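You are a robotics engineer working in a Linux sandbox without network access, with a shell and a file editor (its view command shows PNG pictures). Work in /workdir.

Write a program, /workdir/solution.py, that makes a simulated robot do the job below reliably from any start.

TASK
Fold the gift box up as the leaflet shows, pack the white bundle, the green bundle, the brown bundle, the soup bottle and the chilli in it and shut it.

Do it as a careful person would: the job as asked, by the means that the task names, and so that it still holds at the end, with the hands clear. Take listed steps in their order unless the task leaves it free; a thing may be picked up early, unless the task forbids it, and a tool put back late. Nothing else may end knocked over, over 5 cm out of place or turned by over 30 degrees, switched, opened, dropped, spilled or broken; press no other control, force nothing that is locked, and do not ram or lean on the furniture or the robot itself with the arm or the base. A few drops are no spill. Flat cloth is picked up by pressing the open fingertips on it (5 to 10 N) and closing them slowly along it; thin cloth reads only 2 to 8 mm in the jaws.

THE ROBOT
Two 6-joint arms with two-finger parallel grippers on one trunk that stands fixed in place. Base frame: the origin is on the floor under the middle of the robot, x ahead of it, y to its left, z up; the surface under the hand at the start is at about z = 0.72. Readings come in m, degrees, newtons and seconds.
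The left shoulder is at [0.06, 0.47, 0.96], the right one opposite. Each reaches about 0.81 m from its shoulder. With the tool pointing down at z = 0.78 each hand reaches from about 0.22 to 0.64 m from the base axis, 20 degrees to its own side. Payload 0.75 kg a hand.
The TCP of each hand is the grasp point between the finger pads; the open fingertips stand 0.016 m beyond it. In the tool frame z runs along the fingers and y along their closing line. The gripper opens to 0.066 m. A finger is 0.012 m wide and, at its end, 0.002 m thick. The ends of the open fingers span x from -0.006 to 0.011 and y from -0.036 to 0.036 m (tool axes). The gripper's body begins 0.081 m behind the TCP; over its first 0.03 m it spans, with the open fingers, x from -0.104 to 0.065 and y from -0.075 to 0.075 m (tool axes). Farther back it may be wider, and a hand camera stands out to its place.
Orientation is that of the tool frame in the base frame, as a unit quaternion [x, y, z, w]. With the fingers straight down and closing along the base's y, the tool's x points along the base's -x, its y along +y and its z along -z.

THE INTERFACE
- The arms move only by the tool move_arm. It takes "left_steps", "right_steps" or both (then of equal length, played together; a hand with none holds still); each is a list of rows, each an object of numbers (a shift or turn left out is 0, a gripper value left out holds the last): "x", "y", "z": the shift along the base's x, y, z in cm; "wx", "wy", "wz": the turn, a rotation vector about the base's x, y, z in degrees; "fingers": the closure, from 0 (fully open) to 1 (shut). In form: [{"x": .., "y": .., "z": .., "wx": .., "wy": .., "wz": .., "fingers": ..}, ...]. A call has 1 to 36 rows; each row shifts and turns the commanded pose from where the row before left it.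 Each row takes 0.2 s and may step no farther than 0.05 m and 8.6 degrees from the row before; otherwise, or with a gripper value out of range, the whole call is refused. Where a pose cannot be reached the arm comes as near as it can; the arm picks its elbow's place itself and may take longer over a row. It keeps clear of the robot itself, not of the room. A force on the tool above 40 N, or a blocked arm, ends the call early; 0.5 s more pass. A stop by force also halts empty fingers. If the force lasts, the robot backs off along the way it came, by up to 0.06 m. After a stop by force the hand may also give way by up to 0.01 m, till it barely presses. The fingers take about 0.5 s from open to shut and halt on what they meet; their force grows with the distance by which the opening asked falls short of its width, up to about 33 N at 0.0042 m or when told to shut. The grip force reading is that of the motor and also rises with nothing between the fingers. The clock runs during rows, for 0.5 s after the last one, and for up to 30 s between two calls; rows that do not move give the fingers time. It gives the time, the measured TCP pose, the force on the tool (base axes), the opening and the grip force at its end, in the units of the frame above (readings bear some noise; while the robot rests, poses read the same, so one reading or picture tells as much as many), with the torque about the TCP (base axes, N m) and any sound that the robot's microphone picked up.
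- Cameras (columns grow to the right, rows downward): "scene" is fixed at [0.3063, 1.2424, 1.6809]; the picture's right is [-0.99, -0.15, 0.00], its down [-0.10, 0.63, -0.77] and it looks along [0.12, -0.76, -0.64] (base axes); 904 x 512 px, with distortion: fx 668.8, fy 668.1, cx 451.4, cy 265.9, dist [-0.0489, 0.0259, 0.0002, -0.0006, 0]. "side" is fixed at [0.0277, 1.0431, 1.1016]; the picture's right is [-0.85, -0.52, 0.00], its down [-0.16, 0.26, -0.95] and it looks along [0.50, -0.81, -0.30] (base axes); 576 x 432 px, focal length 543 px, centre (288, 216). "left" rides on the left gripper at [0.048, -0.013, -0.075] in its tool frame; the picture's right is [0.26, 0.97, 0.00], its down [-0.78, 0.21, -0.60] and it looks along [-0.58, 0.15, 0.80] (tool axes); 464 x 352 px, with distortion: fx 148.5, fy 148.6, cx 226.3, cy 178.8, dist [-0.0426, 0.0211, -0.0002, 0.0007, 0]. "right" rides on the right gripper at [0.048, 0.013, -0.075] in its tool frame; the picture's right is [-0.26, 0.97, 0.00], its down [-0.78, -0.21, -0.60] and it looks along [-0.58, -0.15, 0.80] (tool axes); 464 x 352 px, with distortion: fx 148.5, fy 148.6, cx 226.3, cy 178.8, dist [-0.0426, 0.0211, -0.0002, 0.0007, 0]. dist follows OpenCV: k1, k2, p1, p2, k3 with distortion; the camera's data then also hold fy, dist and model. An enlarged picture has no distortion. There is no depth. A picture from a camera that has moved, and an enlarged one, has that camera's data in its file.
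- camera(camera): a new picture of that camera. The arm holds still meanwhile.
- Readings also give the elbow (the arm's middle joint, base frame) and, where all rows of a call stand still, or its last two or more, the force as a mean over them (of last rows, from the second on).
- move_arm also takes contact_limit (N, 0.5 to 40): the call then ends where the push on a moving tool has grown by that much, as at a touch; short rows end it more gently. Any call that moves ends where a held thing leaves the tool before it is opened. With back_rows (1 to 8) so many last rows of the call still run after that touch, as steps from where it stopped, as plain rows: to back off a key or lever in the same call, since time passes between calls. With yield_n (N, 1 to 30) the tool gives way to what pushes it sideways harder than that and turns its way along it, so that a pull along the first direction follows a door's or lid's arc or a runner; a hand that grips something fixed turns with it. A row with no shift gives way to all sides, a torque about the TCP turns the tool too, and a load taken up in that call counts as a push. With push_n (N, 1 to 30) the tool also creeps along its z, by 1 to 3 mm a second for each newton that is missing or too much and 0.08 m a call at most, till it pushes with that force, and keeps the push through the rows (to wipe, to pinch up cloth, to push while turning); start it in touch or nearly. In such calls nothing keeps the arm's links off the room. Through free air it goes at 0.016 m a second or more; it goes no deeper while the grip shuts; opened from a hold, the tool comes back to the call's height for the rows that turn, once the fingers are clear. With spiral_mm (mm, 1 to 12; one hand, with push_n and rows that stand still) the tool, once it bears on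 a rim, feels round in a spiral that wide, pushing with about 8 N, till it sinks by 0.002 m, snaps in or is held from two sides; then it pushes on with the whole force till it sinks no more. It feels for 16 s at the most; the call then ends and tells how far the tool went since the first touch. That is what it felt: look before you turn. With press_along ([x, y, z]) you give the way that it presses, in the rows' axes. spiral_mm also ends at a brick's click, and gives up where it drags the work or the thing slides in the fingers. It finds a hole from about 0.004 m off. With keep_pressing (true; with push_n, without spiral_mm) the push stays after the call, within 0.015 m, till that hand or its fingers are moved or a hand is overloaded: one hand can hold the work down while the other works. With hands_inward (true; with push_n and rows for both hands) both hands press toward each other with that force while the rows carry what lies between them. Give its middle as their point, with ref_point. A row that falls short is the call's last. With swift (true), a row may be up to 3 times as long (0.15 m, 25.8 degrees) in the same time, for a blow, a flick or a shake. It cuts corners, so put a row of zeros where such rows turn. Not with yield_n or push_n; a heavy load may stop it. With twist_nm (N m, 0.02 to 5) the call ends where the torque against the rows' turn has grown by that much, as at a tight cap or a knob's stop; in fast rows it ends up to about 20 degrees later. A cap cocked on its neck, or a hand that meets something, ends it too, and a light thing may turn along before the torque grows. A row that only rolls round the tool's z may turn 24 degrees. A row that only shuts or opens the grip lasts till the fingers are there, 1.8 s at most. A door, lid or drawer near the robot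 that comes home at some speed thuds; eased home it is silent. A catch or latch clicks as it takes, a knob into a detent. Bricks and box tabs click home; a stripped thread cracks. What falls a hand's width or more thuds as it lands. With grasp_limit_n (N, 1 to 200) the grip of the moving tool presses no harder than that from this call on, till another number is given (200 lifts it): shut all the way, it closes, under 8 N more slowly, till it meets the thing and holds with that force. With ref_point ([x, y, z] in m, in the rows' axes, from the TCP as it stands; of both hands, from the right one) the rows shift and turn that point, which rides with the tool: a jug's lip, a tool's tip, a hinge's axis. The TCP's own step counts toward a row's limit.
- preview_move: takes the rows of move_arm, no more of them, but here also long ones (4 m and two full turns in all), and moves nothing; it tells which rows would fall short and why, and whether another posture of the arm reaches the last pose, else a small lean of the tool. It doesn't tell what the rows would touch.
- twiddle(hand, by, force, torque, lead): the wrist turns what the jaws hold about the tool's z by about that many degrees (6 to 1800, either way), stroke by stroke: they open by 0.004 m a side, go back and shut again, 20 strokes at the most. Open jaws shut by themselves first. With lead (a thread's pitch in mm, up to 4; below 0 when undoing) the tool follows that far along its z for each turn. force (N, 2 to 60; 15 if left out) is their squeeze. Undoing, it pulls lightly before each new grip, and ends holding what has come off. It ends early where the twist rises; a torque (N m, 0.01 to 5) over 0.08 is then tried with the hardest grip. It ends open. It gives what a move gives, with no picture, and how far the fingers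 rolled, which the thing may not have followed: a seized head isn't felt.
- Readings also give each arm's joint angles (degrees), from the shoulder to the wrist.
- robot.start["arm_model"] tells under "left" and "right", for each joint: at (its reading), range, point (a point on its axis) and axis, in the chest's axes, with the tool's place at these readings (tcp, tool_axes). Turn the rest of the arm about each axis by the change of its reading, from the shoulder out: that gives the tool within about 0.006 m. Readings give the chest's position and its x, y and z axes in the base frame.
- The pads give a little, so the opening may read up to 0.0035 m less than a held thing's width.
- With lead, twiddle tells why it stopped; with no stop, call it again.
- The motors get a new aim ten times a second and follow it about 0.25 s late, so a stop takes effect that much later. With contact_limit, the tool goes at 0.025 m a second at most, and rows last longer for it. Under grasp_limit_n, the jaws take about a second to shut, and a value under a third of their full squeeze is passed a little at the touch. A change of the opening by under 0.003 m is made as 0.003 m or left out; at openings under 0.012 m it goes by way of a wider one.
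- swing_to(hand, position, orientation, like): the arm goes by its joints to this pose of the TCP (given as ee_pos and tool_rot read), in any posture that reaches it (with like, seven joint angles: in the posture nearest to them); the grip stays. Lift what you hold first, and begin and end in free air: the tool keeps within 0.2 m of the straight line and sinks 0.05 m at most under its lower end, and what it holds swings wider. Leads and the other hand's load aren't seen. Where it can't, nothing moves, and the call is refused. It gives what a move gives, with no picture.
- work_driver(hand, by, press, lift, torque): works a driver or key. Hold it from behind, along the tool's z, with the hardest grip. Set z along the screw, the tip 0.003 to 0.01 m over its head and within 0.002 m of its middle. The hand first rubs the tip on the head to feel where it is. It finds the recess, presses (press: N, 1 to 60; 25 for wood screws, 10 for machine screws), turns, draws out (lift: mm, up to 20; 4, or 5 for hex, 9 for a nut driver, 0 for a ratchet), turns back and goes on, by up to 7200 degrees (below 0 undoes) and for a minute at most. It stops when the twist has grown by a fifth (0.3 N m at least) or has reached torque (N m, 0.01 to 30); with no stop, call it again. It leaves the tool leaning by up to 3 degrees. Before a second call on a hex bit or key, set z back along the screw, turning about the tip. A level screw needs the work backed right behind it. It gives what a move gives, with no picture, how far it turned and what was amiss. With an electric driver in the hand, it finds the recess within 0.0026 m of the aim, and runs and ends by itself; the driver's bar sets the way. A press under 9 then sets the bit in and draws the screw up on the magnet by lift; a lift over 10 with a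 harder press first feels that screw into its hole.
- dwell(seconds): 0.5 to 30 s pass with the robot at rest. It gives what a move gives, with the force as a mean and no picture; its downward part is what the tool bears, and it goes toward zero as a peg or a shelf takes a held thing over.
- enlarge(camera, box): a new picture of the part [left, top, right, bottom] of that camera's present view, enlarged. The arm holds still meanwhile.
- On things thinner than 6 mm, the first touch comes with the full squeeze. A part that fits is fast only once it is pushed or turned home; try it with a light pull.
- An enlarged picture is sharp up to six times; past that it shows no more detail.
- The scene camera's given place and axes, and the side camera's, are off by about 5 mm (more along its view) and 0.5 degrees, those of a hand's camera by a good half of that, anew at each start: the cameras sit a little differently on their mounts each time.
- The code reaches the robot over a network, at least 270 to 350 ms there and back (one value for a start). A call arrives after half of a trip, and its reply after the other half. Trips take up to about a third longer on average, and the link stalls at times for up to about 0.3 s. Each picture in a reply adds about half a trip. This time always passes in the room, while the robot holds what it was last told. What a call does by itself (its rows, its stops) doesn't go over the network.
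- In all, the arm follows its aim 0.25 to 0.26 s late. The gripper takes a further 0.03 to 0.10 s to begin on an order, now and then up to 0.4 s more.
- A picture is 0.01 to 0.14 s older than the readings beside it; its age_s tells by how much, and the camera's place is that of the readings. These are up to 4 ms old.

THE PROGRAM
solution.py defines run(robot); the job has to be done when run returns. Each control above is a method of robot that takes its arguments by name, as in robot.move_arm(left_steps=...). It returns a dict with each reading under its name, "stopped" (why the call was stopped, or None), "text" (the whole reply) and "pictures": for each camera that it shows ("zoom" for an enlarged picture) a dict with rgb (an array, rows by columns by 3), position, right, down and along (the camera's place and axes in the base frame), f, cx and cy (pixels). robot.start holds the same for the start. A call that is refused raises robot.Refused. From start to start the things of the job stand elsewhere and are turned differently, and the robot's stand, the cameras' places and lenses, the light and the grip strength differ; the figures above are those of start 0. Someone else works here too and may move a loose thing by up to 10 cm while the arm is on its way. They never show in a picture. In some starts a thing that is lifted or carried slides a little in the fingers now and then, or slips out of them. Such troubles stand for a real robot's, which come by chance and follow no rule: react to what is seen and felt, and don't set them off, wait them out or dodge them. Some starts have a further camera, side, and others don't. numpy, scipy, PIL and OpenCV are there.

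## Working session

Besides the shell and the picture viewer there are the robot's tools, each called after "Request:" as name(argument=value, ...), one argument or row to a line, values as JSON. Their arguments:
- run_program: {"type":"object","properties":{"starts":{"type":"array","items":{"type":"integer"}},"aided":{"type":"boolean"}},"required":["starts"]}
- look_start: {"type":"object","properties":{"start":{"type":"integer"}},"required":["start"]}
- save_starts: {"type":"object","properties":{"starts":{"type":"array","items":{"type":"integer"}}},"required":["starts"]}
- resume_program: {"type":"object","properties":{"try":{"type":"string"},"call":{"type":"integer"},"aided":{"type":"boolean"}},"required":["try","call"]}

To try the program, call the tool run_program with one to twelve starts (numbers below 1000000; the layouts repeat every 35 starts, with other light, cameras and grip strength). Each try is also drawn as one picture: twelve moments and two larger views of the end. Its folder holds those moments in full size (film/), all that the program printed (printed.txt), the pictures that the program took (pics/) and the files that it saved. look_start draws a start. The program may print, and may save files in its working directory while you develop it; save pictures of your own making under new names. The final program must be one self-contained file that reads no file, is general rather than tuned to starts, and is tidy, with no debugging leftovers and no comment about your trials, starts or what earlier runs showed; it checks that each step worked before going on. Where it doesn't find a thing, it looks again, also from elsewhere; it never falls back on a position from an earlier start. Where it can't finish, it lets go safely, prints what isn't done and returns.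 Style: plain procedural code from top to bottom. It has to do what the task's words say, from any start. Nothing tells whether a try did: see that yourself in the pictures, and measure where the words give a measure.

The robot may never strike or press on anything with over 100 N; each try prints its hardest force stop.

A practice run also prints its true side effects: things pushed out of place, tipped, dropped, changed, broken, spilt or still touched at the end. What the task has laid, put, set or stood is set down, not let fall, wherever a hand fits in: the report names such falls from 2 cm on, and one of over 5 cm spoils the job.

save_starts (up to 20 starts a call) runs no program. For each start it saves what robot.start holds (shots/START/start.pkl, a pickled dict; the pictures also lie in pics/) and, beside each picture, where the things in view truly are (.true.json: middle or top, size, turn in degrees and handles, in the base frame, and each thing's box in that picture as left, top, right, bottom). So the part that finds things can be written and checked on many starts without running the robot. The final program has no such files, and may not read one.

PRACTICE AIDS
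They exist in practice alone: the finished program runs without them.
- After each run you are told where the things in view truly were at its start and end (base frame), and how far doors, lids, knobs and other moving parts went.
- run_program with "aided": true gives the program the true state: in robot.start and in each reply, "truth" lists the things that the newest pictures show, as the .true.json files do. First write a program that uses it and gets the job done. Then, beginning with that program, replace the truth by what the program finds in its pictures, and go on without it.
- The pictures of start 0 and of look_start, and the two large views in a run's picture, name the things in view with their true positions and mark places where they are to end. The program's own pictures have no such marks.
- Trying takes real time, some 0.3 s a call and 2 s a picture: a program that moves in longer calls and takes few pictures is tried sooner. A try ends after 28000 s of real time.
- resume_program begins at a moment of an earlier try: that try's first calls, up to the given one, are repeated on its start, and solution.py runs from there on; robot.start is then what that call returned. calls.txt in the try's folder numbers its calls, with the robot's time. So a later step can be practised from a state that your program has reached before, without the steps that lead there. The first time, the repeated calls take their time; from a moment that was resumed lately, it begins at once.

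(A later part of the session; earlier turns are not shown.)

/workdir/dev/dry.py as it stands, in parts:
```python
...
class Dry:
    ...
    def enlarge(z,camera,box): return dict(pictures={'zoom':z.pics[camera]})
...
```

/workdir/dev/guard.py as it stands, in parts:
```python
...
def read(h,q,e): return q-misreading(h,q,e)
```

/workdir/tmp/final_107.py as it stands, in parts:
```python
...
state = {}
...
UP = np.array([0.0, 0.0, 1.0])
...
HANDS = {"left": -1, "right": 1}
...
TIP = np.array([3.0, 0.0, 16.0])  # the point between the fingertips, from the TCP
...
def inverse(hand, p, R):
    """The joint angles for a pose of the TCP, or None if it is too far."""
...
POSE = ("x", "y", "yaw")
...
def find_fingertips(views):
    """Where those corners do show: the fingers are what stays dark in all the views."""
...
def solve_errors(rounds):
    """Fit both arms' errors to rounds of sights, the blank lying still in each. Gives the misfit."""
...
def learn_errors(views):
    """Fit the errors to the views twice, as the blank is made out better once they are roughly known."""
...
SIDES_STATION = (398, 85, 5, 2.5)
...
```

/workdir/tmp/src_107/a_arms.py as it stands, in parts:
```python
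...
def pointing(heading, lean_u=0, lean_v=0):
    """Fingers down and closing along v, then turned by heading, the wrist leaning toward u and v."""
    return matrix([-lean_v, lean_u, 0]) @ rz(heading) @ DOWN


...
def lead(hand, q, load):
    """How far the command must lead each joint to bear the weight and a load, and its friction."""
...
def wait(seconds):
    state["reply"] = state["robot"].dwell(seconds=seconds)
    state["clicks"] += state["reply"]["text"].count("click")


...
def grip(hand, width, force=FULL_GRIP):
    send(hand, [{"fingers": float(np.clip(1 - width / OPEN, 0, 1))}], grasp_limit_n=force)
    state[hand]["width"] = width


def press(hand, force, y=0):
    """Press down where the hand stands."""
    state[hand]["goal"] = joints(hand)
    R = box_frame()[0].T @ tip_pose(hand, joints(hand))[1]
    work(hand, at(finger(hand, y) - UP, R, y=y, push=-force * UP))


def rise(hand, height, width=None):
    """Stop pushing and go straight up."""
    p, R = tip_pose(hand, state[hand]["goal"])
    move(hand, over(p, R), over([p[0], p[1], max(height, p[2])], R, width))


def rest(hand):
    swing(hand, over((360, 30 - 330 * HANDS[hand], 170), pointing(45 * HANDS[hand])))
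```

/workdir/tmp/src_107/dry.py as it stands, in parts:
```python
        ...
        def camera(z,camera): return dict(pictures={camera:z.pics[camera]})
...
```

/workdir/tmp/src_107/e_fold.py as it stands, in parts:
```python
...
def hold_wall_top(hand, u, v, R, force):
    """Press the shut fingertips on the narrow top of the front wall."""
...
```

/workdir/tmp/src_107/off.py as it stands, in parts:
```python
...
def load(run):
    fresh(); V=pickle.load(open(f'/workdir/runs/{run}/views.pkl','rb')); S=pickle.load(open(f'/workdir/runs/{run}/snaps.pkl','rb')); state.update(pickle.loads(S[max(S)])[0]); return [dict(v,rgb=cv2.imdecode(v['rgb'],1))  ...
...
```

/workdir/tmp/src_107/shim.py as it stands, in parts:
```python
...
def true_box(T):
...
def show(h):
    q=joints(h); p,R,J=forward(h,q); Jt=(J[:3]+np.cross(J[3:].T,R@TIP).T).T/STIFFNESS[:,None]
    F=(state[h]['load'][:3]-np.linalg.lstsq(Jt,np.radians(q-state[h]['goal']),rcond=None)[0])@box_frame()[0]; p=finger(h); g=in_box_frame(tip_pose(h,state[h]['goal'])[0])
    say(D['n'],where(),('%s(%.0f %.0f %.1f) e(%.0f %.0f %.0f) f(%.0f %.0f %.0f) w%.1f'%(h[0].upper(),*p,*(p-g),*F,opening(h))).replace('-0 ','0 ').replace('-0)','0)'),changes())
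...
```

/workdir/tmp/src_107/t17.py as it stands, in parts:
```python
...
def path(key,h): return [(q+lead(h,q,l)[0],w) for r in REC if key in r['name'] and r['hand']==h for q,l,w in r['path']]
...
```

```bash
cd /workdir && grep -E " To[0-9]+|^==" runs/094_start24011/out.txt | awk '$1>596 || /^==/' | cut -c1-170 | tail -40; echo; grep -E " To[0-9]+|^==" runs/100_start24011/out.txt | cut -c1-170 | tail -30; echo;  grep -E " To[0-9]+|^==" runs/094_start14030/out.txt | cut -c1-170 | tail -22
```

```text
== look_around 0 t0
== clear_table 39 t86
== measure_arms 132 t318
== pry_sides 282 t632
== raise_sides_and_back_ears 367 t836
== clear_table 437 t1034
== turn_front_ears_in 442 t1054
== fold_front_wall 519 t1216
597 lock_fron:9 R(61 -76 22.2) e(0 3 1) f(0 0 -1) w9.3 To80 In100
598 lock_fron:10 L(-69 -74 56.2) e(0 1 0) f(0 -1 -21) w0.0 [380,-16,1,t0] To85 In96
599 lock_fron:11 R(60 -76 21.5) e(-1 3 0) f(1 0 -1) w13.4 To90 In90
== raise_wings_and_flap 602 t1388
== raise_lid 694 t1607
705 raise_lid:13 L(-50 213 174.6) e(0 1 -5) f(0 3 10) w1.9 [402,-59,1,t3] Fr89 To87 In92 Ba11 Fl40
706 raise_lid:13 L(-50 139 209.5) e(0 4 -12) f(1 -2 16) w1.9 [403,-58,0,t6] Fr90 To80 In99 Ba14 Fl15
== pack_things 712 t1667
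== shut_lid 814 t1861
838 let_go:6 R(0 -80 44.3) e(-1 -1 -11) f(-2 -2 9) w15.7 [403,-68,1,t0] To83 In96 FFE90
== shut_lid 841 t1921

== pack_things 712 t1667
726 set_down:10 R(1 -40 12.4) e(1 2 0) f(0 0 -1) w29.8 [402,-64,1,t0] Fr90 To80 In99 FS89 FFE90 NS90 NFE90
== shut_lid 914 t2011
== shut_lid 939 t2067

== fold_front_wall 582 t1423
591 pry:30 R(2 -166 20.6) e(1 0 1) f(-2 -2 -19) w47.6 To2 In35
605 lift_fron:7 R(58 -80 92.0) e(-2 5 1) f(0 0 1) w0.0 [394,-24,0,t0] Fr81 To7 In26 FS86 FFE88 NS87
606 roll_inne:8 R(59 -66 42.4) e(-1 0 0) f(-1 -1 -3) w49.2 Fr91 To65 In40 FS87 FFE93
607 roll_inne:9 R(60 -63 28.1) e(0 1 1) f(0 0 -4) w41.2 Fr90 To91 In39 FS90 NS90
608 pinch_wal:6 R(62 -69 20.2) e(2 1 4) f(1 1 -6) w28.4 To98 In55 FFE91
609 pinch_wal:8 R(61 -73 18.8) e(1 6 0) f(-1 -2 1) w22.8 [393,-25,-1,t0] Fr89 To97 In63 FFE90
610 pinch_wal:9 R(60 -74 18.9) e(0 5 0) f(-1 -2 1) w21.6 To94 In67
611 pinch_wal:12 R(60 -76 19.8) e(0 3 0) f(-1 -1 3) w17.2 To81 In87
613 pinch_wal:14 R(60 -80 20.6) e(0 -1 0) f(0 0 0) w8.0 Fr90 To71 In109
623 lock_fron:9 R(60 -77 20.7) e(1 -2 1) f(0 0 0) w9.2 To80 In100
624 lock_fron:10 L(-68 -77 58.1) e(-1 2 0) f(0 0 -20) w0.0 To88 In92
625 lock_fron:11 R(59 -78 20.7) e(0 -3 1) f(0 1 -1) w13.2 To91 In89
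== raise_wings_and_flap 628 t1523
== raise_lid 722 t1752
733 raise_lid:13 L(-51 213 173.9) e(-1 2 -6) f(0 3 11) w2.0 [402,-56,-2,t3] Fr89 To88 In91 Fl40
734 raise_lid:13 L(-49 140 208.6) e(1 6 -13) f(0 -1 17) w2.0 [402,-56,-3,t7] Fr90 To83 In96 Ba11 Fl15
736 raise_lid:17 L(-54 253 131.2) e(-4 -4 -2) f(0 1 2) w2.0 [400,-57,-2,t0] To81 In98 Li34 Fl46 Ba9
== pack_things 740 t1814
== shut_lid 843 t2015
859 let_go:6 R(8 -77 63.4) e(0 6 5) f(-1 -2 -4) w12.8 [403,-68,0,t0] Fr90 To83 In96 NFE91
== shut_lid 861 t2062
```

```bash
cd /workdir && cat src/x_relay.py; echo ------; cat src/x_slip.py; echo ------; head -c 1500 runs/107_start71029/calls.txt; echo; ls runs/107_start71029/pics | wc -l; ls runs/107_start71029/pics | head -12; ls runs/107_start71029/pics | tail -4; grep -c camera runs/107_start71029/calls.txt; ls -t src | head -8; ls -t tmp | head -20
```

```text
def main():
    global set_down
    resume_any(('094_start14030',740),('094_start24011',712))
    first=set_down; done=set()
    def once(hand,name,*a):
        held=first(hand,name,*a)
        if a[-1] and name not in done: done.add(name); return False
        return held
    set_down=once
    steps(10,11)
    b=true_box(D['truth'])
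    for n in THINGS: say(n,(true_thing(n)-[b['x'],b['y'],b['yaw']])@rz(b['yaw']),D['truth'][n]['centre'][2])
    steps(11)
    wait(30)
------
DEEPER=17
def main():
    r=state['robot']
    def log(tag):
        t=D['truth'].get('brown bundle'); p,R=tip_pose('right',joints('right'))
        say(tag,p,round(opening('right'),1),state['reply']['right_finger_force'],t and (np.array(t['centre'])*1000-[0,0,720]-p,t['yaw'],t.get('tilt')))
    r.camera(camera='scene'); wait(0.5); log('start')
    p,R=tip_pose('right',joints('right'))
    if DEEPER: move('right',over(p-DEEPER*UP,R),step=3); log('down')
    grip('right',0,12); log('gripped')
    rise('right',85); log('up')
    p,R=tip_pose('right',state['right']['goal'])
    h=np.degrees(np.arctan2(-R[0,1],R[1,1]))
    for s in (0.6,0.88,0.92,0.96,1):
        move('right',over(p+s*(np.array([401,-50,p[2]])-p),rz(-h*s)@R),turn=8); log(s)
    for z in (45,6):
        move('right',over(np.array([401,-50,z]),rz(-h)@R),step=10); log(z)
    if opening('right')>10: grip('right',opening('right')+7)
    rise('right',110)
------
1 5.3 s move_arm
2 8.0 s move_arm
3 9.5 s dwell
4 9.8 s camera
5 14.2 s move_arm
6 15.6 s dwell
7 16.0 s camera
8 19.8 s move_arm
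9 21.2 s dwell
10 21.6 s camera
11 26.2 s move_arm
12 27.6 s dwell
13 27.9 s camera
14 31.5 s move_arm
15 32.9 s dwell
16 33.3 s camera
17 38.0 s move_arm
18 39.3 s dwell
19 39.7 s camera
20 46.3 s move_arm
21 51.9 s move_arm
22 53.2 s dwell
23 53.6 s camera
24 56.6 s move_arm
25 57.9 s dwell
26 58.3 s camera
27 62.3 s move_arm
28 63.7 s dwell
29 64.0 s camera
30 68.4 s move_arm
31 69.8 s dwell
32 70.2 s camera
33 72.8 s move_arm
34 74.1 s dwell
35 74.5 s camera
36 77.2 s move_arm
37 78.7 s dwell
38 79.0 s camera
39 86.7 s move_arm
40 106.5 s move_arm
41 107.8 s dwell
42 108.2 s camera
43 117.0 s move_arm
44 118.4 s dwell
45 118.7 s camera
46 128.6 s move_arm
47 129.9 s dwell
48 130.2 s camera
49 139.0 s move_arm
50 140.7 s move_arm
51 142.1 s dwell
52 142.5 s camera
53 149.3 s move_arm
54 150.7 s dwell
55 151.1 s camera
56 157.2 s move_arm
57 158.6 s dwell
58 158.9 s camera
59 161.2 s move_arm
60 163.0 s move_arm
61 164.9 s move_arm
62 166.7 s move_arm
63 169.6 s move_arm
64 171.4 s move_arm
65 175.1 s move_arm
66 176.7 s move_arm
67 178.6 s move_arm
68 180.6 s move_arm
69 183.1 s move_arm
70 185.2 s move_arm
71 186.5 s move_arm
72 187.8 s dwell
73 188.2 s camera
74 197.1 s move_arm
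75 199.8 s move_arm
76 201.1 s dwell
77 201.5 s camera
78 203.8 s move_arm
79 205.4 s move_arm
80 207.3 s move_arm
81 209.2 s move_arm
82 211.9 s move_arm
83 213.7 s m
272
000_left.json
000_left.png
000_right.json
000_right.png
000_scene.json
000_scene.png
000_side.json
000_side.png
005_left.json
005_left.png
009_left.json
009_left.png
822_right.json
822_right.png
862_right.json
862_right.png
132
d_carry.py
x_touch.py
x_slip.py
x_relay.py
a_arms.py
e_fold.py
x_in.py
t20.py
check107.png
src_107
final_107.py
out.txt
slip55006.png
ends101.png
src_101
final_101.py
slip26041b.png
slip26041.png
src_099
final_099.py
rec2.pkl
v.png
src_091
final_091.py
errsets.pkl
g.png
capfit_0_3.pkl
capfit_1_2.pkl
```

```bash
cd /workdir && python3 - <<'E'
import json,glob,os
d='runs/107_start71029'
calls=[l.split() for l in open(d+'/calls.txt')]
cam=[c for c in calls if c[3]=='camera']
fs=sorted(f for f in glob.glob(d+'/pics/*.json') if not os.path.basename(f).startswith('000'))
print(len(cam),len(fs))
for c,f in zip(cam,fs):
    n=int(c[0])
    if 470<n<700:
        j=json.load(open(f)); print(n,c[1],os.path.basename(f),[round(x*1000) for x in j['position']])
E
sed -n 500,560p runs/107_start71029/calls.txt | tr '\n' ';' | sed 's/ s move_arm//g'
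```

```text
132 132
472 1158.9 525_right.json [292, -94, 918]
482 1184.2 536_right.json [337, -184, 906]
492 1209.0 546_left.json [390, 4, 934]
498 1220.3 552_right.json [405, -228, 905]
516 1265.0 571_left.json [286, -123, 916]
534 1304.3 590_left.json [395, -8, 933]
537 1307.5 593_left.json [395, -12, 933]
547 1323.3 603_left.json [413, -42, 932]
550 1331.9 606_left.json [506, 229, 911]
562 1362.0 618_left.json [258, 226, 909]
574 1392.7 631_left.json [345, 245, 909]
587 1432.5 644_right.json [364, 113, 936]
593 1445.2 651_left.json [338, 161, 942]
601 1463.5 659_left.json [339, 166, 941]
604 1466.9 662_left.json [348, 163, 942]
607 1472.9 665_left.json [491, 156, 942]
615 1490.9 673_left.json [491, 155, 943]
618 1496.3 676_left.json [418, 189, 940]
625 1512.6 683_left.json [417, 191, 940]
630 1528.1 689_right.json [301, -67, 927]
648 1589.3 707_right.json [445, -501, 917]
657 1607.7 717_right.json [344, -91, 890]
665 1620.7 725_right.json [351, -91, 918]
667 1622.9 727_right.json [351, -91, 918]
670 1632.4 730_right.json [390, -509, 918]
679 1651.5 739_right.json [352, -71, 892]
687 1666.0 747_right.json [351, -69, 917]
689 1668.2 749_right.json [351, -69, 917]
693 1679.9 753_right.json [326, -509, 920]
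500 1226.9;501 1228.8;502 1233.1;503 1238.2;504 1240.3;505 1243.0;506 1245.3;507 1246.8;508 1248.6;509 1252.4 s dwell;510 1253.7;511 1256.0;512 1259.3;513 1260.7;514 1263.4;515 1264.7 s dwell;516 1265.0 s camera;517 1267.3;518 1269.5;519 1270.8;520 1272.3;521 1273.6;522 1275.6;523 1277.1;524 1282.9;525 1284.0;526 1285.5;527 1286.8;528 1289.0;529 1290.3;530 1292.1;531 1298.8;532 1302.7;533 1304.0 s dwell;534 1304.3 s camera;535 1305.8;536 1307.1 s dwell;537 1307.5 s camera;538 1309.6;539 1311.7;540 1313.2;541 1315.0;542 1316.8;543 1318.2;544 1320.3;545 1321.7;546 1323.0 s dwell;547 1323.3 s camera;548 1330.2;549 1331.5 s dwell;550 1331.9 s camera;551 1333.8;552 1335.3;553 1337.1;554 1338.6;555 1344.4;556 1345.8;557 1347.1;558 1353.2;559 1355.7;560 1360.3;
```

```bash
cd /workdir && cat runs/107_start71029/pics/005_left.json; echo; cat > src/t21.py <<'E'
import json,glob,os,pickle,sys
import numpy as np, cv2
from PIL import Image
exec(open('/workdir/tmp/final_107.py').read())
np.set_printoptions(suppress=True,precision=2,linewidth=180)
d='/workdir/runs/'+sys.argv[1]
fs=sorted(f for f in glob.glob(d+'/pics/*.json') if not os.path.basename(f).startswith('000'))
snap=pickle.loads(pickle.load(open('/workdir/runs/094_start24011/snaps.pkl','rb'))[712])[0]
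state.update(clicks=0, rounds=[], searches=0, standoff=0, things={},packed=[], fixed=(), loose=(), box=dict(zip(POSE, SIDES_STATION)))
for h in HANDS:
    state[h]=dict(errors=np.zeros(16),width=66,mount=snap[h]['mount']); print(h,*snap[h]['mount'])
views=[]
for f in fs:
    j=json.load(open(f)); h='left' if 'left' in os.path.basename(f) else 'right'
    off,ax=state[h]['mount']
    R=np.c_[j['right'],j['down'],j['along']]@ax.T; R=Rotation.from_matrix(R).as_matrix()
    p=np.array(j['position'])*1000-720*UP-R@off
    views.append(dict(hand=h,joints=inverse(h,p,R),file=f,tip=p+R@TIP,focus=np.array([j['f'],j.get('fy',j['f'])]),centre=np.array([j['cx'],j['cy']]),dist=j.get('dist',np.zeros(5))))
def load(vs): return [dict(v,rgb=np.array(Image.open(v['file'][:-4]+'png').convert('RGB'))) for v in vs]
hands=''.join(v['hand'][0] for v in views); print(hands)
k=hands.rfind('l'*12+'r'*12,0,90)
for vs in (load(views[:12]),load(views[k:k+24])):
    for h in HANDS: state[h]['tips']=find_fingertips([v for v in vs if v['hand']==h])
    learn_errors(vs); print(state['box'],[len(r) for r in state['rounds']])
for h in HANDS: print(h,state[h]['errors'])
print(solve_errors(state['rounds']))
pickle.dump({h:{k:state[h][k] for k in('errors','mount')} for h in HANDS},open('/workdir/tmp/cal_'+sys.argv[1]+'.pkl','wb'))
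E
time python3 src/t21.py 107_start71029; python3 - <<'E'
import pickle,numpy as np
np.set_printoptions(suppress=True,precision=3)
s=pickle.loads(pickle.load(open('/workdir/runs/094_start14030/snaps.pkl','rb'))[740])[0]
for h in('left','right'): print(*s[h]['mount'])
E
```

```text
{"position": [0.2959, 0.2376, 1.0697], "right": [-0.2511, 0.968, 0.0029], "down": [0.7773, 0.1998, 0.5965], "along": [0.5768, 0.152, -0.8026], "f": 148.5, "cx": 226.3, "cy": 178.8, "fy": 148.6, "dist": [-0.0426, 0.0211, -0.0002, 0.0007, 0], "model": "radial", "age_s": 0.111}
left [ 47.72 -13.18 -73.85] [[ 0.25 -0.77 -0.58]
 [ 0.97  0.2   0.15]
 [ 0.   -0.6   0.8 ]]
right [ 49.19  13.48 -74.44] [[-0.26 -0.77 -0.58]
 [ 0.97 -0.21 -0.15]
 [ 0.   -0.6   0.8 ]]
llllllrrrrrrrrrrrrrrrrrrrrrrrlllrllllllllllllllllrrrrrrrrrrrrllllllllrllllllrrrrlllrlllllrrrlrlllllllrlllllllrrrrrrrrrrrrrrrrrrrrrrr
{'x': np.float64(368.0534818624849), 'y': np.float64(312.5337796824296), 'yaw': np.float64(20.72029040932615)} [12]
{'x': np.float64(401.91271870777615), 'y': np.float64(82.91300754172573), 'yaw': np.float64(7.10159700687165)} [12, 23]
left [ 0.08  0.08 -0.08  1.59 -2.65 -1.22  0.16  0.77 -0.36  0.84  0.77 -0.78  3.07  0.1  -0.17  0.02]
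right [-0.79 -0.86  0.66  0.15  0.28 -0.35 -1.04  2.05 -0.69 -0.03  0.48  1.37  3.58 -0.19 -0.18  0.02]
1.2068104184969421
[ 47.599 -13.137 -73.789] [[ 0.255 -0.775 -0.578]
 [ 0.967  0.204  0.152]
 [-0.    -0.598  0.802]]
[ 49.198  13.413 -74.051] [[-0.258 -0.774 -0.578]
 [ 0.966 -0.207 -0.154]
 [-0.    -0.598  0.801]]
real	0m43.029s
user	0m42.805s
sys	0m0.188s
```

```bash
cd /workdir && cat > src/x_top.py <<'E'
def main():
    r=state['robot']
    for h,c in pickle.load(open('/workdir/tmp/cal_107_start71029.pkl','rb')).items(): state[h].update(c)
    def log(tag):
        r.camera(camera='scene'); T=D['truth']
        say(tag,{SHORT.get(k,k):round(float(v),1) for k,v in true_box(T).items()},'tilt',T['gift box']['tilt'],'z',T['gift box']['centre'][2])
    log('start'); wait(0.5)
    b=true_box(D['truth']); state['box']={k:b[k] for k in POSE}
    state["fixed"] = ("front", "top", "inner", "far side", "near side", "far front ear", "near front ear")
    state["box"].update(dict.fromkeys(state["fixed"], 90)); state['box'].update({'far back ear':83,'near back ear':83})
    show('left'); show('right')
    r.camera(camera='left'); r.camera(camera='right')
    rise("left", 110); grip("right", 30); rise("right", 110); log('released')
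    rest('right')
    aside = pointing(75, -20, 14)
    hold_wall_top("left", -68, -79, aside, 10); log('left 10')
    press('left',20); log('left 20')
    rise('left',110); log('up'); rest('left')
    hold_wall_top("right", 0, -79, pointing(90,0,5), 10); log('right 10')
    press('right',20); log('right 20')
    rise('right',110); log('up')
E
cd src && ./mk x_top.py
```

```text
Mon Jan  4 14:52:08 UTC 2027
```

Request:
resume_program(
  try="107_start71029",
  call=527,
  aided=true,
)

```text
start 71029: the program ran to its end; ended at 1351 s after 38 calls; force stops 0; side effects: none; picture: runs/108_start71029/film.png
truly, at the start (base frame, m): gift box middle [0.36, 0.316, 0.721], turned 21.0 degrees; white bundle middle [0.363, 0.026, 0.73], turned -13.0 degrees; gift box inside top [0.359, 0.317, 0.723], turned 21.0 degrees; green bundle middle [0.319, -0.107, 0.73], turned -16.0 degrees; brown bundle middle [0.432, -0.242, 0.73], turned 18.0 degrees; soup bottle middle [0.512, -0.068, 0.732], turned 67.0 degrees; chilli middle [0.581, -0.08, 0.733], turned -174.0 degrees; gift box front wall middle [0.399, 0.215, 0.721], turned to -0.0 degrees (shut 90.0, open 0.0); gift box wall top middle [0.41, 0.187, 0.721], turned to -0.0 degrees (shut 90.0, open 0.0); gift box inner wall middle [0.42, 0.159, 0.721], turned to -0.0 degrees (shut 90.0, open 0.0); gift box left front ear middle [0.279, 0.17, 0.721], turned to -0.0 degrees (shut 90.0, open 0.0); gift box left side middle [0.24, 0.27, 0.721], turned to 0.0 degrees (shut 90.0, open 0.0); gift box right front ear middle [0.518, 0.261, 0.721], turned to -0.0 degrees (shut 90.0, open 0.0); gift box right side middle [0.48, 0.362, 0.721], turned to 0.0 degrees (shut 90.0, open 0.0); gift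 box back wall middle [0.321, 0.417, 0.721], turned to -0.0 degrees (shut 90.0, open 0.0); gift box left back ear middle [0.202, 0.37, 0.721], turned to 0.0 degrees (shut 90.0, open 0.0)
truly, at the end (base frame, m): gift box middle [0.38, -0.016, 0.722], turned -6.0 degrees; white bundle middle [0.431, -0.541, 0.73], turned -89.0 degrees; gift box inside top [0.38, -0.014, 0.723], turned -6.0 degrees; green bundle middle [0.372, -0.549, 0.73], turned -90.0 degrees; brown bundle middle [0.309, -0.55, 0.73], turned 91.0 degrees; soup bottle middle [0.491, -0.546, 0.732], turned 90.0 degrees; chilli middle [0.536, -0.472, 0.733], turned -145.0 degrees; gift box wall top middle [0.372, -0.094, 0.775], turned to 79.6 degrees (shut 90.0, open 0.0); gift box inner wall middle [0.372, -0.09, 0.75], turned to 99.5 degrees (shut 90.0, open 0.0); gift box front wall middle [0.371, -0.097, 0.748], turned to 89.6 degrees (shut 90.0, open 0.0); gift box right front ear middle [0.444, -0.101, 0.749], turned to 89.6 degrees (shut 90.0, open 0.0); gift box left front ear middle [0.299, -0.085, 0.749], turned to 89.6 degrees (shut 90.0, open 0.0); gift box right side middle [0.482, -0.027, 0.748], turned to 88.8 degrees (shut 90.0, open 0.0); gift box left side middle [0.279, -0.004, 0.748], turned to 88.8 degrees (shut 90.0, open 0.0); gift box left back ear middle [0.317, 0.073, 0.749], turned to 83.6 degrees (shut 90.0, open 0.0); gift box right back ear middle [0.462, 0.058, 0.749], turned to 82.2 degrees (shut 90.0, open 0.0)
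truly, parts that move: gift box front wall turns from 90 (shut) to 0 (open) degrees: -0 at the start, -0.1 to 90.6 on the way, 89.6 at the end; gift box wall top turns from 90 (shut) to 0 (open) degrees: -0 at the start, -0 to 79.6 on the way, 79.6 at the end; gift box inner wall turns from 90 (shut) to 0 (open) degrees: -0 at the start, -0 to 131.2 on the way, 99.5 at the end; gift box left front ear turns from 90 (shut) to 0 (open) degrees: -0 at the start, -68.1 to 155.7 on the way, 89.6 at the end; gift box left side turns from 90 (shut) to 0 (open) degrees: 0 at the start, 0 to 157.6 on the way, 88.8 at the end; gift box right front ear turns from 90 (shut) to 0 (open) degrees: -0 at the start, -77.9 to 153.4 on the way, 89.6 at the end; gift box right side turns from 90 (shut) to 0 (open) degrees: 0 at the start, 0 to 160.8 on the way, 88.8 at the end; gift box back wall turns from 90 (shut) to 0 (open) degrees: -0 at the start, -0.5 to -0 on the way, -0 at the end
```

```bash
cd /workdir && cp tmp/final_107.py solution.py; cat runs/108_start71029/out.txt | cut -c1-230; ls runs/108_start71029/pics | grep png
```

```text
start {'x': 379.0, 'y': -26.0, 'yaw': 1.0, 'Fr': 90.5, 'To': 79.4, 'In': 99.7, 'FS': 88.8, 'FBE': 82.2, 'FFE': 90.1, 'NS': 88.8, 'NBE': 83.7, 'NFE': 90.1} tilt 0 z 0.721
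2 main:10 L(-62 -78 57.7) e(0 0 0) f(0 0 0) w0.0 [379,-26,1,t0] Fr90 To79 In100 FS89 FBE82 FFE90 NS89 NBE84 NFE90
2 main:10 R(64 -85 22.7) e(0 0 0) f(0 0 0) w13.3 
6 main:12 R(64 -82 22.3) e(0 4 0) f(-1 -2 1) w30.3 [380,-16,-6,t0] To80
released {'x': 380.0, 'y': -16.0, 'yaw': -6.0, 'Fr': 89.6, 'To': 79.5, 'In': 99.6, 'FS': 88.8, 'FBE': 82.2, 'FFE': 89.6, 'NS': 88.8, 'NBE': 83.6, 'NFE': 89.6} tilt 0 z 0.722
13 hold_wall:4 see l 252/0.99 [ 6.  -5.2 -1. ] 
16 hold_wall:4 see l 277/0.98 [ 5.5 -5.5 -1. ] NBE80/84
18 hold_wall:6 L(-69 -81 58.2) e(-1 -2 4) f(2 -3 -8) w0.0 
19 hold_wall:8 L(-69 -80 58.2) e(0 1 1) f(1 -2 -12) w0.0 
left 10 {'x': 380.0, 'y': -16.0, 'yaw': -6.0, 'Fr': 90.5, 'To': 79.5, 'In': 99.6, 'Ba': 0.0, 'FS': 88.8, 'FBE': 82.2, 'FFE': 90.0, 'NS': 88.8, 'NBE': 83.6, 'NFE': 90.0} tilt 0 z 0.721
21 main:16 L(-69 -78 58.1) e(0 1 1) f(1 -2 -22) w0.0 
left 20 {'x': 380.0, 'y': -16.0, 'yaw': -6.0, 'Fr': 90.5, 'To': 79.6, 'In': 99.5, 'Ba': 0.0, 'FS': 88.8, 'FBE': 82.2, 'FFE': 90.1, 'NS': 88.8, 'NBE': 83.6, 'NFE': 90.1} tilt 0 z 0.721
up {'x': 380.0, 'y': -16.0, 'yaw': -6.0, 'Fr': 89.6, 'To': 79.6, 'In': 99.5, 'Ba': -0.0, 'FS': 88.8, 'FBE': 82.2, 'FFE': 89.6, 'NS': 88.8, 'NBE': 83.6, 'NFE': 89.6} tilt 0 z 0.722
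30 hold_wall:4 see r 202/0.98 [ 5.3 -5.6 -1. ] NBE80/84
32 hold_wall:6 R(3 -78 58.8) e(3 1 5) f(0 1 -9) w0.0 [380,-15,-6,t0]
33 hold_wall:8 R(3 -78 58.9) e(0 0 1) f(0 0 -11) w0.0 
right 10 {'x': 380.0, 'y': -15.0, 'yaw': -6.0, 'Fr': 90.5, 'To': 79.6, 'In': 99.5, 'Ba': -0.0, 'Li': 0.0, 'Fl': 0.0, 'FS': 88.8, 'FBE': 82.2, 'FFE': 90.0, 'FW': 0.0, 'NS': 88.8, 'NBE': 83.6, 'NFE': 90.0, 'NW': 0.2} tilt 0 z 0.721
35 main:19 R(3 -78 58.7) e(0 0 1) f(0 0 -20) w0.0 
right 20 {'x': 380.0, 'y': -15.0, 'yaw': -6.0, 'Fr': 90.5, 'To': 79.6, 'In': 99.5, 'Ba': -0.0, 'Li': 0.0, 'Fl': 0.0, 'FS': 88.8, 'FBE': 82.2, 'FFE': 90.0, 'FW': 0.0, 'NS': 88.8, 'NBE': 83.6, 'NFE': 90.0, 'NW': 0.2} tilt 0 z 0.721
up {'x': 380.0, 'y': -16.0, 'yaw': -6.0, 'Fr': 89.6, 'To': 79.6, 'In': 99.5, 'Ba': -0.0, 'Li': 0.0, 'Fl': 0.0, 'FS': 88.8, 'FBE': 82.2, 'FFE': 89.6, 'FW': 0.0, 'NS': 88.8, 'NBE': 83.6, 'NFE': 89.6, 'NW': 0.2} tilt 0 z 0.722
DONE 38 t1351 {'x': 380, 'y': -16, 'yaw': -6, 'Fr': 90, 'To': 80, 'In': 100, 'FS': 89, 'FBE': 82, 'FFE': 90, 'NS': 89, 'NBE': 84, 'NFE': 90}
584_scene.png
586_left.png
587_right.png
591_scene.png
596_left.png
599_left.png
603_scene.png
605_scene.png
607_scene.png
613_right.png
617_scene.png
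619_scene.png
621_scene.png
```

```bash
cd /workdir && cat > src/x_peek.py <<'E'
def main():
    r=state['robot']
    for h,c in pickle.load(open('/workdir/tmp/cal_107_start71029.pkl','rb')).items(): state[h].update(c)
    say([l[:120] for l in r.start['text'].split('\n') if not l.startswith(('t:','left_','right_','chest','truth'))], r.start['right_finger_force'])
    r.camera(camera='scene'); T=D['truth']
    b=true_box(T); state['box']={k:b[k] for k in POSE}; state['box']['x']+=5.5; state['box']['y']-=5.4; state['box']['yaw']-=1
    say({SHORT.get(k,k):round(float(v),1) for k,v in b.items()})
    say(T['gift box inner wall']); say(T['gift box'])
    show('left'); show('right')
E
cd src && ./mk x_peek.py
```

```text
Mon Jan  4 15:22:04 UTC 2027
```

Request:
resume_program(
  try="107_start71029",
  call=519,
  aided=true,
)

```text
start 71029: the program ran to its end; ended at 1271 s after 1 calls; force stops 0; side effects: gift box front is still touched; gift box roll is still touched; gift box inner is still touched; picture: runs/109_start71029/film.png
truly, at the start (base frame, m): gift box middle [0.36, 0.316, 0.721], turned 21.0 degrees; white bundle middle [0.363, 0.026, 0.73], turned -13.0 degrees; gift box inside top [0.359, 0.317, 0.723], turned 21.0 degrees; green bundle middle [0.319, -0.107, 0.73], turned -16.0 degrees; brown bundle middle [0.432, -0.242, 0.73], turned 18.0 degrees; soup bottle middle [0.512, -0.068, 0.732], turned 67.0 degrees; chilli middle [0.581, -0.08, 0.733], turned -174.0 degrees; gift box front wall middle [0.399, 0.215, 0.721], turned to -0.0 degrees (shut 90.0, open 0.0); gift box wall top middle [0.41, 0.187, 0.721], turned to -0.0 degrees (shut 90.0, open 0.0); gift box inner wall middle [0.42, 0.159, 0.721],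 turned to -0.0 degrees (shut 90.0, open 0.0); gift box left front ear middle [0.279, 0.17, 0.721], turned to -0.0 degrees (shut 90.0, open 0.0); gift box left side middle [0.24, 0.27, 0.721], turned to 0.0 degrees (shut 90.0, open 0.0); gift box right front ear middle [0.518, 0.261, 0.721], turned to -0.0 degrees (shut 90.0, open 0.0); gift box right side middle [0.48, 0.362, 0.721], turned to 0.0 degrees (shut 90.0, open 0.0); gift box back wall middle [0.321, 0.417, 0.721], turned to -0.0 degrees (shut 90.0, open 0.0); gift box left back ear middle [0.202, 0.37, 0.721], turned to 0.0 degrees (shut 90.0, open 0.0)
truly, at the end (base frame, m): gift box middle [0.38, -0.025, 0.722], turned 1.0 degrees; white bundle middle [0.431, -0.541, 0.73], turned -89.0 degrees; gift box inside top [0.38, -0.024, 0.723], turned 1.0 degrees; green bundle middle [0.372, -0.549, 0.73], turned -90.0 degrees; brown bundle middle [0.309, -0.55, 0.73], turned 91.0 degrees; soup bottle middle [0.491, -0.546, 0.732], turned 90.0 degrees; chilli middle [0.536, -0.472, 0.733], turned -145.0 degrees; gift box right front ear middle [0.454, -0.103, 0.749], turned to 90.0 degrees (shut 90.0, open 0.0); gift box left front ear middle [0.308, -0.104, 0.749], turned to 90.0 degrees (shut 90.0, open 0.0); gift box inner wall middle [0.381, -0.101, 0.752], turned to 119.9 degrees (shut 90.0, open 0.0); gift box front wall middle [0.381, -0.107, 0.748], turned to 90.5 degrees (shut 90.0, open 0.0); gift box wall top middle [0.381, -0.103, 0.776], turned to 59.5 degrees (shut 90.0, open 0.0); gift box right side middle [0.482, -0.024, 0.748], turned to 88.2 degrees (shut 90.0, open 0.0); gift box left side middle [0.278, -0.027, 0.748], turned to 88.6 degrees (shut 90.0, open 0.0); gift box left back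 ear middle [0.306, 0.055, 0.749], turned to 83.7 degrees (shut 90.0, open 0.0); gift box right back ear middle [0.452, 0.058, 0.749], turned to 82.3 degrees (shut 90.0, open 0.0)
truly, parts that move: gift box front wall turns from 90 (shut) to 0 (open) degrees: -0 at the start, -0.1 to 90.6 on the way, 90.5 at the end; gift box wall top turns from 90 (shut) to 0 (open) degrees: -0 at the start, -0 to 59.6 on the way, 59.5 at the end; gift box inner wall turns from 90 (shut) to 0 (open) degrees: -0 at the start, -0 to 131.2 on the way, 119.9 at the end; gift box left front ear turns from 90 (shut) to 0 (open) degrees: -0 at the start, -68.1 to 155.7 on the way, 90 at the end; gift box left side turns from 90 (shut) to 0 (open) degrees: 0 at the start, 0 to 157.6 on the way, 88.6 at the end; gift box right front ear turns from 90 (shut) to 0 (open) degrees: -0 at the start, -77.9 to 153.4 on the way, 90 at the end; gift box right side turns from 90 (shut) to 0 (open) degrees: 0 at the start, 0 to 160.8 on the way, 88.2 at the end; gift box back wall turns from 90 (shut) to 0 (open) degrees: -0 at the start, -0.5 to -0 on the way, -0.1 at the end
```

Request:
resume_program(
  try="107_start71029",
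  call=522,
  aided=true,
)

```text
start 71029: the program ran to its end; ended at 1276 s after 1 calls; force stops 0; side effects: gift box front is still touched; gift box roll is still touched; gift box inner is still touched; picture: runs/110_start71029/film.png
truly, at the start (base frame, m): gift box middle [0.36, 0.316, 0.721], turned 21.0 degrees; white bundle middle [0.363, 0.026, 0.73], turned -13.0 degrees; gift box inside top [0.359, 0.317, 0.723], turned 21.0 degrees; green bundle middle [0.319, -0.107, 0.73], turned -16.0 degrees; brown bundle middle [0.432, -0.242, 0.73], turned 18.0 degrees; soup bottle middle [0.512, -0.068, 0.732], turned 67.0 degrees; chilli middle [0.581, -0.08, 0.733], turned -174.0 degrees; gift box front wall middle [0.399, 0.215, 0.721], turned to -0.0 degrees (shut 90.0, open 0.0); gift box wall top middle [0.41, 0.187, 0.721], turned to -0.0 degrees (shut 90.0, open 0.0); gift box inner wall middle [0.42, 0.159, 0.721], turned to -0.0 degrees (shut 90.0, open 0.0); gift box left front ear middle [0.279, 0.17, 0.721], turned to -0.0 degrees (shut 90.0, open 0.0); gift box left side middle [0.24, 0.27, 0.721], turned to 0.0 degrees (shut 90.0, open 0.0); gift box right front ear middle [0.518, 0.261, 0.721], turned to -0.0 degrees (shut 90.0, open 0.0); gift box right side middle [0.48, 0.362, 0.721], turned to 0.0 degrees (shut 90.0, open 0.0); gift box back wall middle [0.321, 0.417, 0.721], turned to -0.0 degrees (shut 90.0, open 0.0); gift box left back ear middle [0.202, 0.37, 0.721], turned to 0.0 degrees (shut 90.0, open 0.0)
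truly, at the end (base frame, m): gift box middle [0.38, -0.026, 0.722], turned 0.0 degrees; white bundle middle [0.431, -0.541, 0.73], turned -89.0 degrees; gift box inside top [0.38, -0.025, 0.723], turned 0.0 degrees; green bundle middle [0.372, -0.549, 0.73], turned -90.0 degrees; brown bundle middle [0.309, -0.55, 0.73], turned 91.0 degrees; soup bottle middle [0.491, -0.546, 0.732], turned 90.0 degrees; chilli middle [0.536, -0.472, 0.733], turned -145.0 degrees; gift box inner wall middle [0.38, -0.098, 0.751], turned to 101.5 degrees (shut 90.0, open 0.0); gift box front wall middle [0.38, -0.108, 0.748], turned to 90.4 degrees (shut 90.0, open 0.0); gift box wall top middle [0.38, -0.104, 0.776], turned to 70.7 degrees (shut 90.0, open 0.0); gift box right side middle [0.483, -0.026, 0.748], turned to 88.4 degrees (shut 90.0, open 0.0); gift box left side middle [0.278, -0.026, 0.748], turned to 88.6 degrees (shut 90.0, open 0.0); gift box left back ear middle [0.307, 0.055, 0.749], turned to 83.7 degrees (shut 90.0, open 0.0); gift box right back ear middle [0.454, 0.056, 0.749], turned to 82.3 degrees (shut 90.0, open 0.0); gift box back wall middle [0.38, 0.082, 0.722], turned to -0.0 degrees (shut 90.0, open 0.0); gift box left lid wing middle [0.263, 0.189, 0.722], turned to 0.2 degrees (shut 90.0, open 0.0)
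truly, parts that move: gift box front wall turns from 90 (shut) to 0 (open) degrees: -0 at the start, -0 to 90.5 on the way, 90.4 at the end; gift box wall top turns from 90 (shut) to 0 (open) degrees: -0 at the start, -0 to 70.7 on the way, 70.7 at the end; gift box inner wall turns from 90 (shut) to 0 (open) degrees: -0 at the start, -0 to 119.9 on the way, 101.5 at the end; gift box left front ear turns from 90 (shut) to 0 (open) degrees: -0 at the start, -0 to -0 on the way, -0 at the end; gift box left side turns from 90 (shut) to 0 (open) degrees: 0 at the start, 0 to 88.6 on the way, 88.6 at the end; gift box right front ear turns from 90 (shut) to 0 (open) degrees: -0 at the start, -0 to -0 on the way, -0 at the end; gift box right side turns from 90 (shut) to 0 (open) degrees: 0 at the start, 0 to 88.4 on the way, 88.4 at the end; gift box back wall turns from 90 (shut) to 0 (open) degrees: -0 at the start, -0.3 to -0 on the way, -0 at the end
```

Request:
resume_program(
  try="107_start71029",
  call=524,
  aided=true,
)

```text
start 71029: the program ran to its end; ended at 1284 s after 1 calls; force stops 0; side effects: gift box front is still touched; gift box roll is still touched; gift box inner is still touched; picture: runs/111_start71029/film.png
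truly, at the start (base frame, m): gift box middle [0.36, 0.316, 0.721], turned 21.0 degrees; white bundle middle [0.363, 0.026, 0.73], turned -13.0 degrees; gift box inside top [0.359, 0.317, 0.723], turned 21.0 degrees; green bundle middle [0.319, -0.107, 0.73], turned -16.0 degrees; brown bundle middle [0.432, -0.242, 0.73], turned 18.0 degrees; soup bottle middle [0.512, -0.068, 0.732], turned 67.0 degrees; chilli middle [0.581, -0.08, 0.733], turned -174.0 degrees; gift box front wall middle [0.399, 0.215, 0.721], turned to -0.0 degrees (shut 90.0, open 0.0); gift box wall top middle [0.41, 0.187, 0.721], turned to -0.0 degrees (shut 90.0, open 0.0); gift box inner wall middle [0.42, 0.159, 0.721], turned to -0.0 degrees (shut 90.0, open 0.0); gift box left front ear middle [0.279, 0.17, 0.721], turned to -0.0 degrees (shut 90.0, open 0.0); gift box left side middle [0.24, 0.27, 0.721], turned to 0.0 degrees (shut 90.0, open 0.0); gift box right front ear middle [0.518, 0.261, 0.721], turned to -0.0 degrees (shut 90.0, open 0.0); gift box right side middle [0.48, 0.362, 0.721], turned to 0.0 degrees (shut 90.0, open 0.0); gift box back wall middle [0.321, 0.417, 0.721], turned to -0.0 degrees (shut 90.0, open 0.0); gift box left back ear middle [0.202, 0.37, 0.721], turned to 0.0 degrees (shut 90.0, open 0.0)
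truly, at the end (base frame, m): gift box middle [0.379, -0.026, 0.722], turned 1.0 degrees; white bundle middle [0.431, -0.541, 0.73], turned -89.0 degrees; gift box inside top [0.379, -0.024, 0.723], turned 1.0 degrees; green bundle middle [0.372, -0.549, 0.73], turned -90.0 degrees; brown bundle middle [0.309, -0.55, 0.73], turned 91.0 degrees; soup bottle middle [0.491, -0.546, 0.732], turned 90.0 degrees; chilli middle [0.536, -0.472, 0.733], turned -145.0 degrees; gift box inner wall middle [0.38, -0.101, 0.751], turned to 110.1 degrees (shut 90.0, open 0.0); gift box front wall middle [0.381, -0.108, 0.748], turned to 90.0 degrees (shut 90.0, open 0.0); gift box wall top middle [0.381, -0.104, 0.776], turned to 70.0 degrees (shut 90.0, open 0.0); gift box left side middle [0.277, -0.027, 0.748], turned to 88.4 degrees (shut 90.0, open 0.0); gift box right side middle [0.482, -0.025, 0.748], turned to 88.4 degrees (shut 90.0, open 0.0); gift box left back ear middle [0.305, 0.055, 0.749], turned to 83.7 degrees (shut 90.0, open 0.0); gift box right back ear middle [0.452, 0.057, 0.749], turned to 82.2 degrees (shut 90.0, open 0.0); gift box back wall middle [0.378, 0.082, 0.722], turned to -0.0 degrees (shut 90.0, open 0.0); gift box left lid wing middle [0.259, 0.187, 0.722], turned to 0.2 degrees (shut 90.0, open 0.0)
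truly, parts that move: gift box front wall turns from 90 (shut) to 0 (open) degrees: -0 at the start, -0 to 90.5 on the way, 90 at the end; gift box wall top turns from 90 (shut) to 0 (open) degrees: -0 at the start, -0 to 70.7 on the way, 70 at the end; gift box inner wall turns from 90 (shut) to 0 (open) degrees: -0 at the start, -0 to 119.9 on the way, 110.1 at the end; gift box left front ear turns from 90 (shut) to 0 (open) degrees: -0 at the start, -0 to -0 on the way, -0 at the end; gift box left side turns from 90 (shut) to 0 (open) degrees: 0 at the start, 0 to 88.6 on the way, 88.4 at the end; gift box right front ear turns from 90 (shut) to 0 (open) degrees: -0 at the start, -0 to -0 on the way, -0 at the end; gift box right side turns from 90 (shut) to 0 (open) degrees: 0 at the start, 0 to 88.4 on the way, 88.4 at the end; gift box back wall turns from 90 (shut) to 0 (open) degrees: -0 at the start, -0.3 to -0 on the way, -0 at the end
```

```bash
cd /workdir && cp tmp/final_107.py solution.py; for d in runs/109* runs/11*; do echo $d; cut -c1-420 $d/out.txt | grep -v DONE; done
```

```text
runs/109_start71029
["left joints allow a turn about the tool's z of: [330.0, -10.0]"] 28.7
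{'x': 380.0, 'y': -25.0, 'yaw': 1.0, 'Fr': 90.5, 'To': 59.5, 'In': 119.9, 'FS': 88.2, 'FBE': 82.3, 'FFE': 90.0, 'NS': 88.6, 'NBE': 83.7, 'NFE': 90.0}
{'name': 'gift box inner wall', 'centre': [0.381, -0.101, 0.752], 'handles': [[0.381, -0.1, 0.734]], 'moves': 'turns', 'axis': [-1.0, -0.01, 0.0], 'pivot': [0.381, -0.101, 0.778], 'now': 119.9, 'shut_open': [90.0, 0.0]}
{'name': 'gift box', 'centre': [0.38, -0.025, 0.722], 'size': [0.203, 0.163, 0.003], 'yaw': 1.0, 'tilt': 0, 'foot_top_z': [0.72, 0.723]}
1 main:8 L(-67 -76 59.5) e(0 0 0) f(0 0 0) w0.0 [380,-25,1,t0] Fr90 To60 In120 FS88 FBE82 FFE90 NS89 NBE84 NFE90
1 main:8 R(60 -79 21.6) e(0 0 0) f(0 0 0) w8.1 
runs/110_start71029
["right joints allow a turn about the tool's z of: [130.0, -210.0]"] 3.1
{'x': 380.0, 'y': -26.0, 'yaw': 0.0, 'Fr': 90.4, 'To': 70.7, 'In': 101.5, 'Ba': -0.0, 'FS': 88.4, 'FBE': 82.3, 'NS': 88.6, 'NBE': 83.7, 'NW': 0.2}
{'name': 'gift box inner wall', 'centre': [0.38, -0.098, 0.751], 'handles': [[0.38, -0.095, 0.733]], 'moves': 'turns', 'axis': [-1.0, 0.0, 0.0], 'pivot': [0.38, -0.101, 0.777], 'now': 101.5, 'shut_open': [90.0, 0.0]}
{'name': 'gift box', 'centre': [0.38, -0.026, 0.722], 'size': [0.203, 0.163, 0.003], 'yaw': 0.0, 'tilt': 0, 'foot_top_z': [0.72, 0.723]}
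1 main:8 L(-66 -75 58.5) e(0 0 0) f(0 0 0) w0.0 [380,-26,0,t0] Fr90 To71 In102 FS88 FBE82 NS89 NBE84
1 main:8 R(61 -76 22.6) e(0 0 0) f(0 0 0) w14.1 
runs/111_start71029
["right joints allow a turn about the tool's z of: [130.0, -210.0]"] 16.8
{'x': 379.0, 'y': -26.0, 'yaw': 1.0, 'Fr': 90.0, 'To': 70.0, 'In': 110.1, 'Ba': -0.0, 'FS': 88.4, 'FBE': 82.2, 'NS': 88.4, 'NBE': 83.7, 'NW': 0.2}
{'name': 'gift box inner wall', 'centre': [0.38, -0.101, 0.751], 'handles': [[0.38, -0.101, 0.733]], 'moves': 'turns', 'axis': [-1.0, -0.01, 0.0], 'pivot': [0.38, -0.101, 0.777], 'now': 110.1, 'shut_open': [90.0, 0.0]}
{'name': 'gift box', 'centre': [0.379, -0.026, 0.722], 'size': [0.203, 0.163, 0.003], 'yaw': 1.0, 'tilt': 0, 'foot_top_z': [0.72, 0.723]}
1 main:8 L(-67 -76 58.5) e(0 0 0) f(0 0 0) w0.0 [379,-26,1,t0] Fr90 To70 In110 FS88 FBE82 NS88 NBE84
1 main:8 R(61 -79 22.7) e(0 0 0) f(0 0 0) w8.5 
```

```bash
cd /workdir && cat > src/x_top.py <<'E'
def main():
    r=state['robot']
    for h,c in pickle.load(open('/workdir/tmp/cal_107_start71029.pkl','rb')).items(): state[h].update(c)
    def log(tag,zoom=False):
        P=r.camera(camera='scene')['pictures']['scene']; T=D['truth']
        say(tag,{SHORT.get(k,k):round(float(v),1) for k,v in true_box(T).items() if k in('front','top','inner','far side','near side')},state['clicks'])
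        if zoom:
            c=np.array(T['gift box inner wall']['centre'])-P['position']; z=c@P['along']
            x,y=P['cx']+P['f']*(c@P['right'])/z,P['cy']+P['f']*(c@P['down'])/z
            r.enlarge(camera='scene',box=[int(x-60),int(y-34),int(x+60),int(y+34)])
    log('start',True); wait(0.5)
    b=true_box(D['truth']); state['box']={k:b[k] for k in POSE}; state['box']['x']+=5.5; state['box']['y']-=5.4; state['box']['yaw']-=1
    state["fixed"] = ("front", "top", "inner", "far side", "near side", "far front ear", "near front ear")
    state["box"].update(dict.fromkeys(state["fixed"], 90)); state['box'].update({'far back ear':83,'near back ear':83})
    L=state['left']; L['load']=np.r_[0,0,-6.,0,0,0]; L['command']=L['goal']+lead('left',L['goal'],L['load'])[0]
    grip("right", 0, 3); log('eased')
    press("left", 24); log('pressed',True)
    wait(5); log('waited')
    grip("right", 13, 3); log('opened')
    wait(5); log('waited',True)
    for k in range(2):
        grip("right", 0, 3); log('pinched')
        grip("right", 13, 3); log('opened')
    press("left", 30); log('pressed 30')
    rise("left", 110); log('left up')
    grip('right',0); log('pinched hard')
    press('right',8); log('right 8')
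    press('right',16); log('right 16')
    press('right',0)
    grip("right", 30); rise("right", 110); log('released',True)
E
cd src && ./mk x_top.py
```

```text
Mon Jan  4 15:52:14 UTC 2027
```

Request:
resume_program(
  try="107_start71029",
  call=524,
  aided=true,
)

```text
start 71029: the program ran to its end; ended at 1329 s after 38 calls; force stops 0; side effects: none; picture: runs/112_start71029/film.png
truly, at the start (base frame, m): gift box middle [0.36, 0.316, 0.721], turned 21.0 degrees; white bundle middle [0.363, 0.026, 0.73], turned -13.0 degrees; gift box inside top [0.359, 0.317, 0.723], turned 21.0 degrees; green bundle middle [0.319, -0.107, 0.73], turned -16.0 degrees; brown bundle middle [0.432, -0.242, 0.73], turned 18.0 degrees; soup bottle middle [0.512, -0.068, 0.732], turned 67.0 degrees; chilli middle [0.581, -0.08, 0.733], turned -174.0 degrees; gift box front wall middle [0.399, 0.215, 0.721], turned to -0.0 degrees (shut 90.0, open 0.0); gift box wall top middle [0.41, 0.187, 0.721], turned to -0.0 degrees (shut 90.0, open 0.0); gift box inner wall middle [0.42, 0.159, 0.721], turned to -0.0 degrees (shut 90.0, open 0.0); gift box left front ear middle [0.279, 0.17, 0.721], turned to -0.0 degrees (shut 90.0, open 0.0); gift box left side middle [0.24, 0.27, 0.721], turned to 0.0 degrees (shut 90.0, open 0.0); gift box right front ear middle [0.518, 0.261, 0.721], turned to -0.0 degrees (shut 90.0, open 0.0); gift box right side middle [0.48, 0.362, 0.721], turned to 0.0 degrees (shut 90.0, open 0.0); gift box back wall middle [0.321, 0.417, 0.721], turned to -0.0 degrees (shut 90.0, open 0.0); gift box left back ear middle [0.202, 0.37, 0.721], turned to 0.0 degrees (shut 90.0, open 0.0)
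truly, at the end (base frame, m): gift box middle [0.381, -0.023, 0.722], turned 1.0 degrees; white bundle middle [0.431, -0.541, 0.73], turned -89.0 degrees; gift box inside top [0.381, -0.021, 0.723], turned 1.0 degrees; green bundle middle [0.372, -0.549, 0.73], turned -90.0 degrees; brown bundle middle [0.309, -0.55, 0.73], turned 91.0 degrees; soup bottle middle [0.491, -0.546, 0.732], turned 90.0 degrees; chilli middle [0.536, -0.472, 0.733], turned -145.0 degrees; gift box left front ear middle [0.31, -0.102, 0.748], turned to 89.6 degrees (shut 90.0, open 0.0); gift box wall top middle [0.382, -0.101, 0.775], turned to 88.9 degrees (shut 90.0, open 0.0); gift box right front ear middle [0.454, -0.1, 0.748], turned to 89.6 degrees (shut 90.0, open 0.0); gift box left side middle [0.279, -0.024, 0.748], turned to 89.5 degrees (shut 90.0, open 0.0); gift box inner wall middle [0.382, -0.097, 0.749], turned to 90.3 degrees (shut 90.0, open 0.0); gift box front wall middle [0.382, -0.105, 0.748], turned to 89.5 degrees (shut 90.0, open 0.0); gift box right side middle [0.483, -0.021, 0.748], turned to 89.5 degrees (shut 90.0, open 0.0); gift box left back ear middle [0.307, 0.058, 0.748], turned to 83.6 degrees (shut 90.0, open 0.0); gift box right back ear middle [0.453, 0.06, 0.748], turned to 82.2 degrees (shut 90.0, open 0.0)
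truly, parts that move: gift box front wall turns from 90 (shut) to 0 (open) degrees: -0 at the start, -0 to 90.5 on the way, 89.5 at the end; gift box wall top turns from 90 (shut) to 0 (open) degrees: -0 at the start, -0 to 91.1 on the way, 88.9 at the end; gift box inner wall turns from 90 (shut) to 0 (open) degrees: -0 at the start, -0 to 110.3 on the way, 90.3 at the end; gift box left front ear turns from 90 (shut) to 0 (open) degrees: -0 at the start, -0 to 90.1 on the way, 89.6 at the end; gift box left side turns from 90 (shut) to 0 (open) degrees: 0 at the start, 0 to 89.5 on the way, 89.5 at the end; gift box right front ear turns from 90 (shut) to 0 (open) degrees: -0 at the start, -0 to 90.1 on the way, 89.6 at the end; gift box right side turns from 90 (shut) to 0 (open) degrees: 0 at the start, 0 to 89.5 on the way, 89.5 at the end; gift box back wall turns from 90 (shut) to 0 (open) degrees: -0 at the start, -0 to -0 on the way, -0 at the end
```

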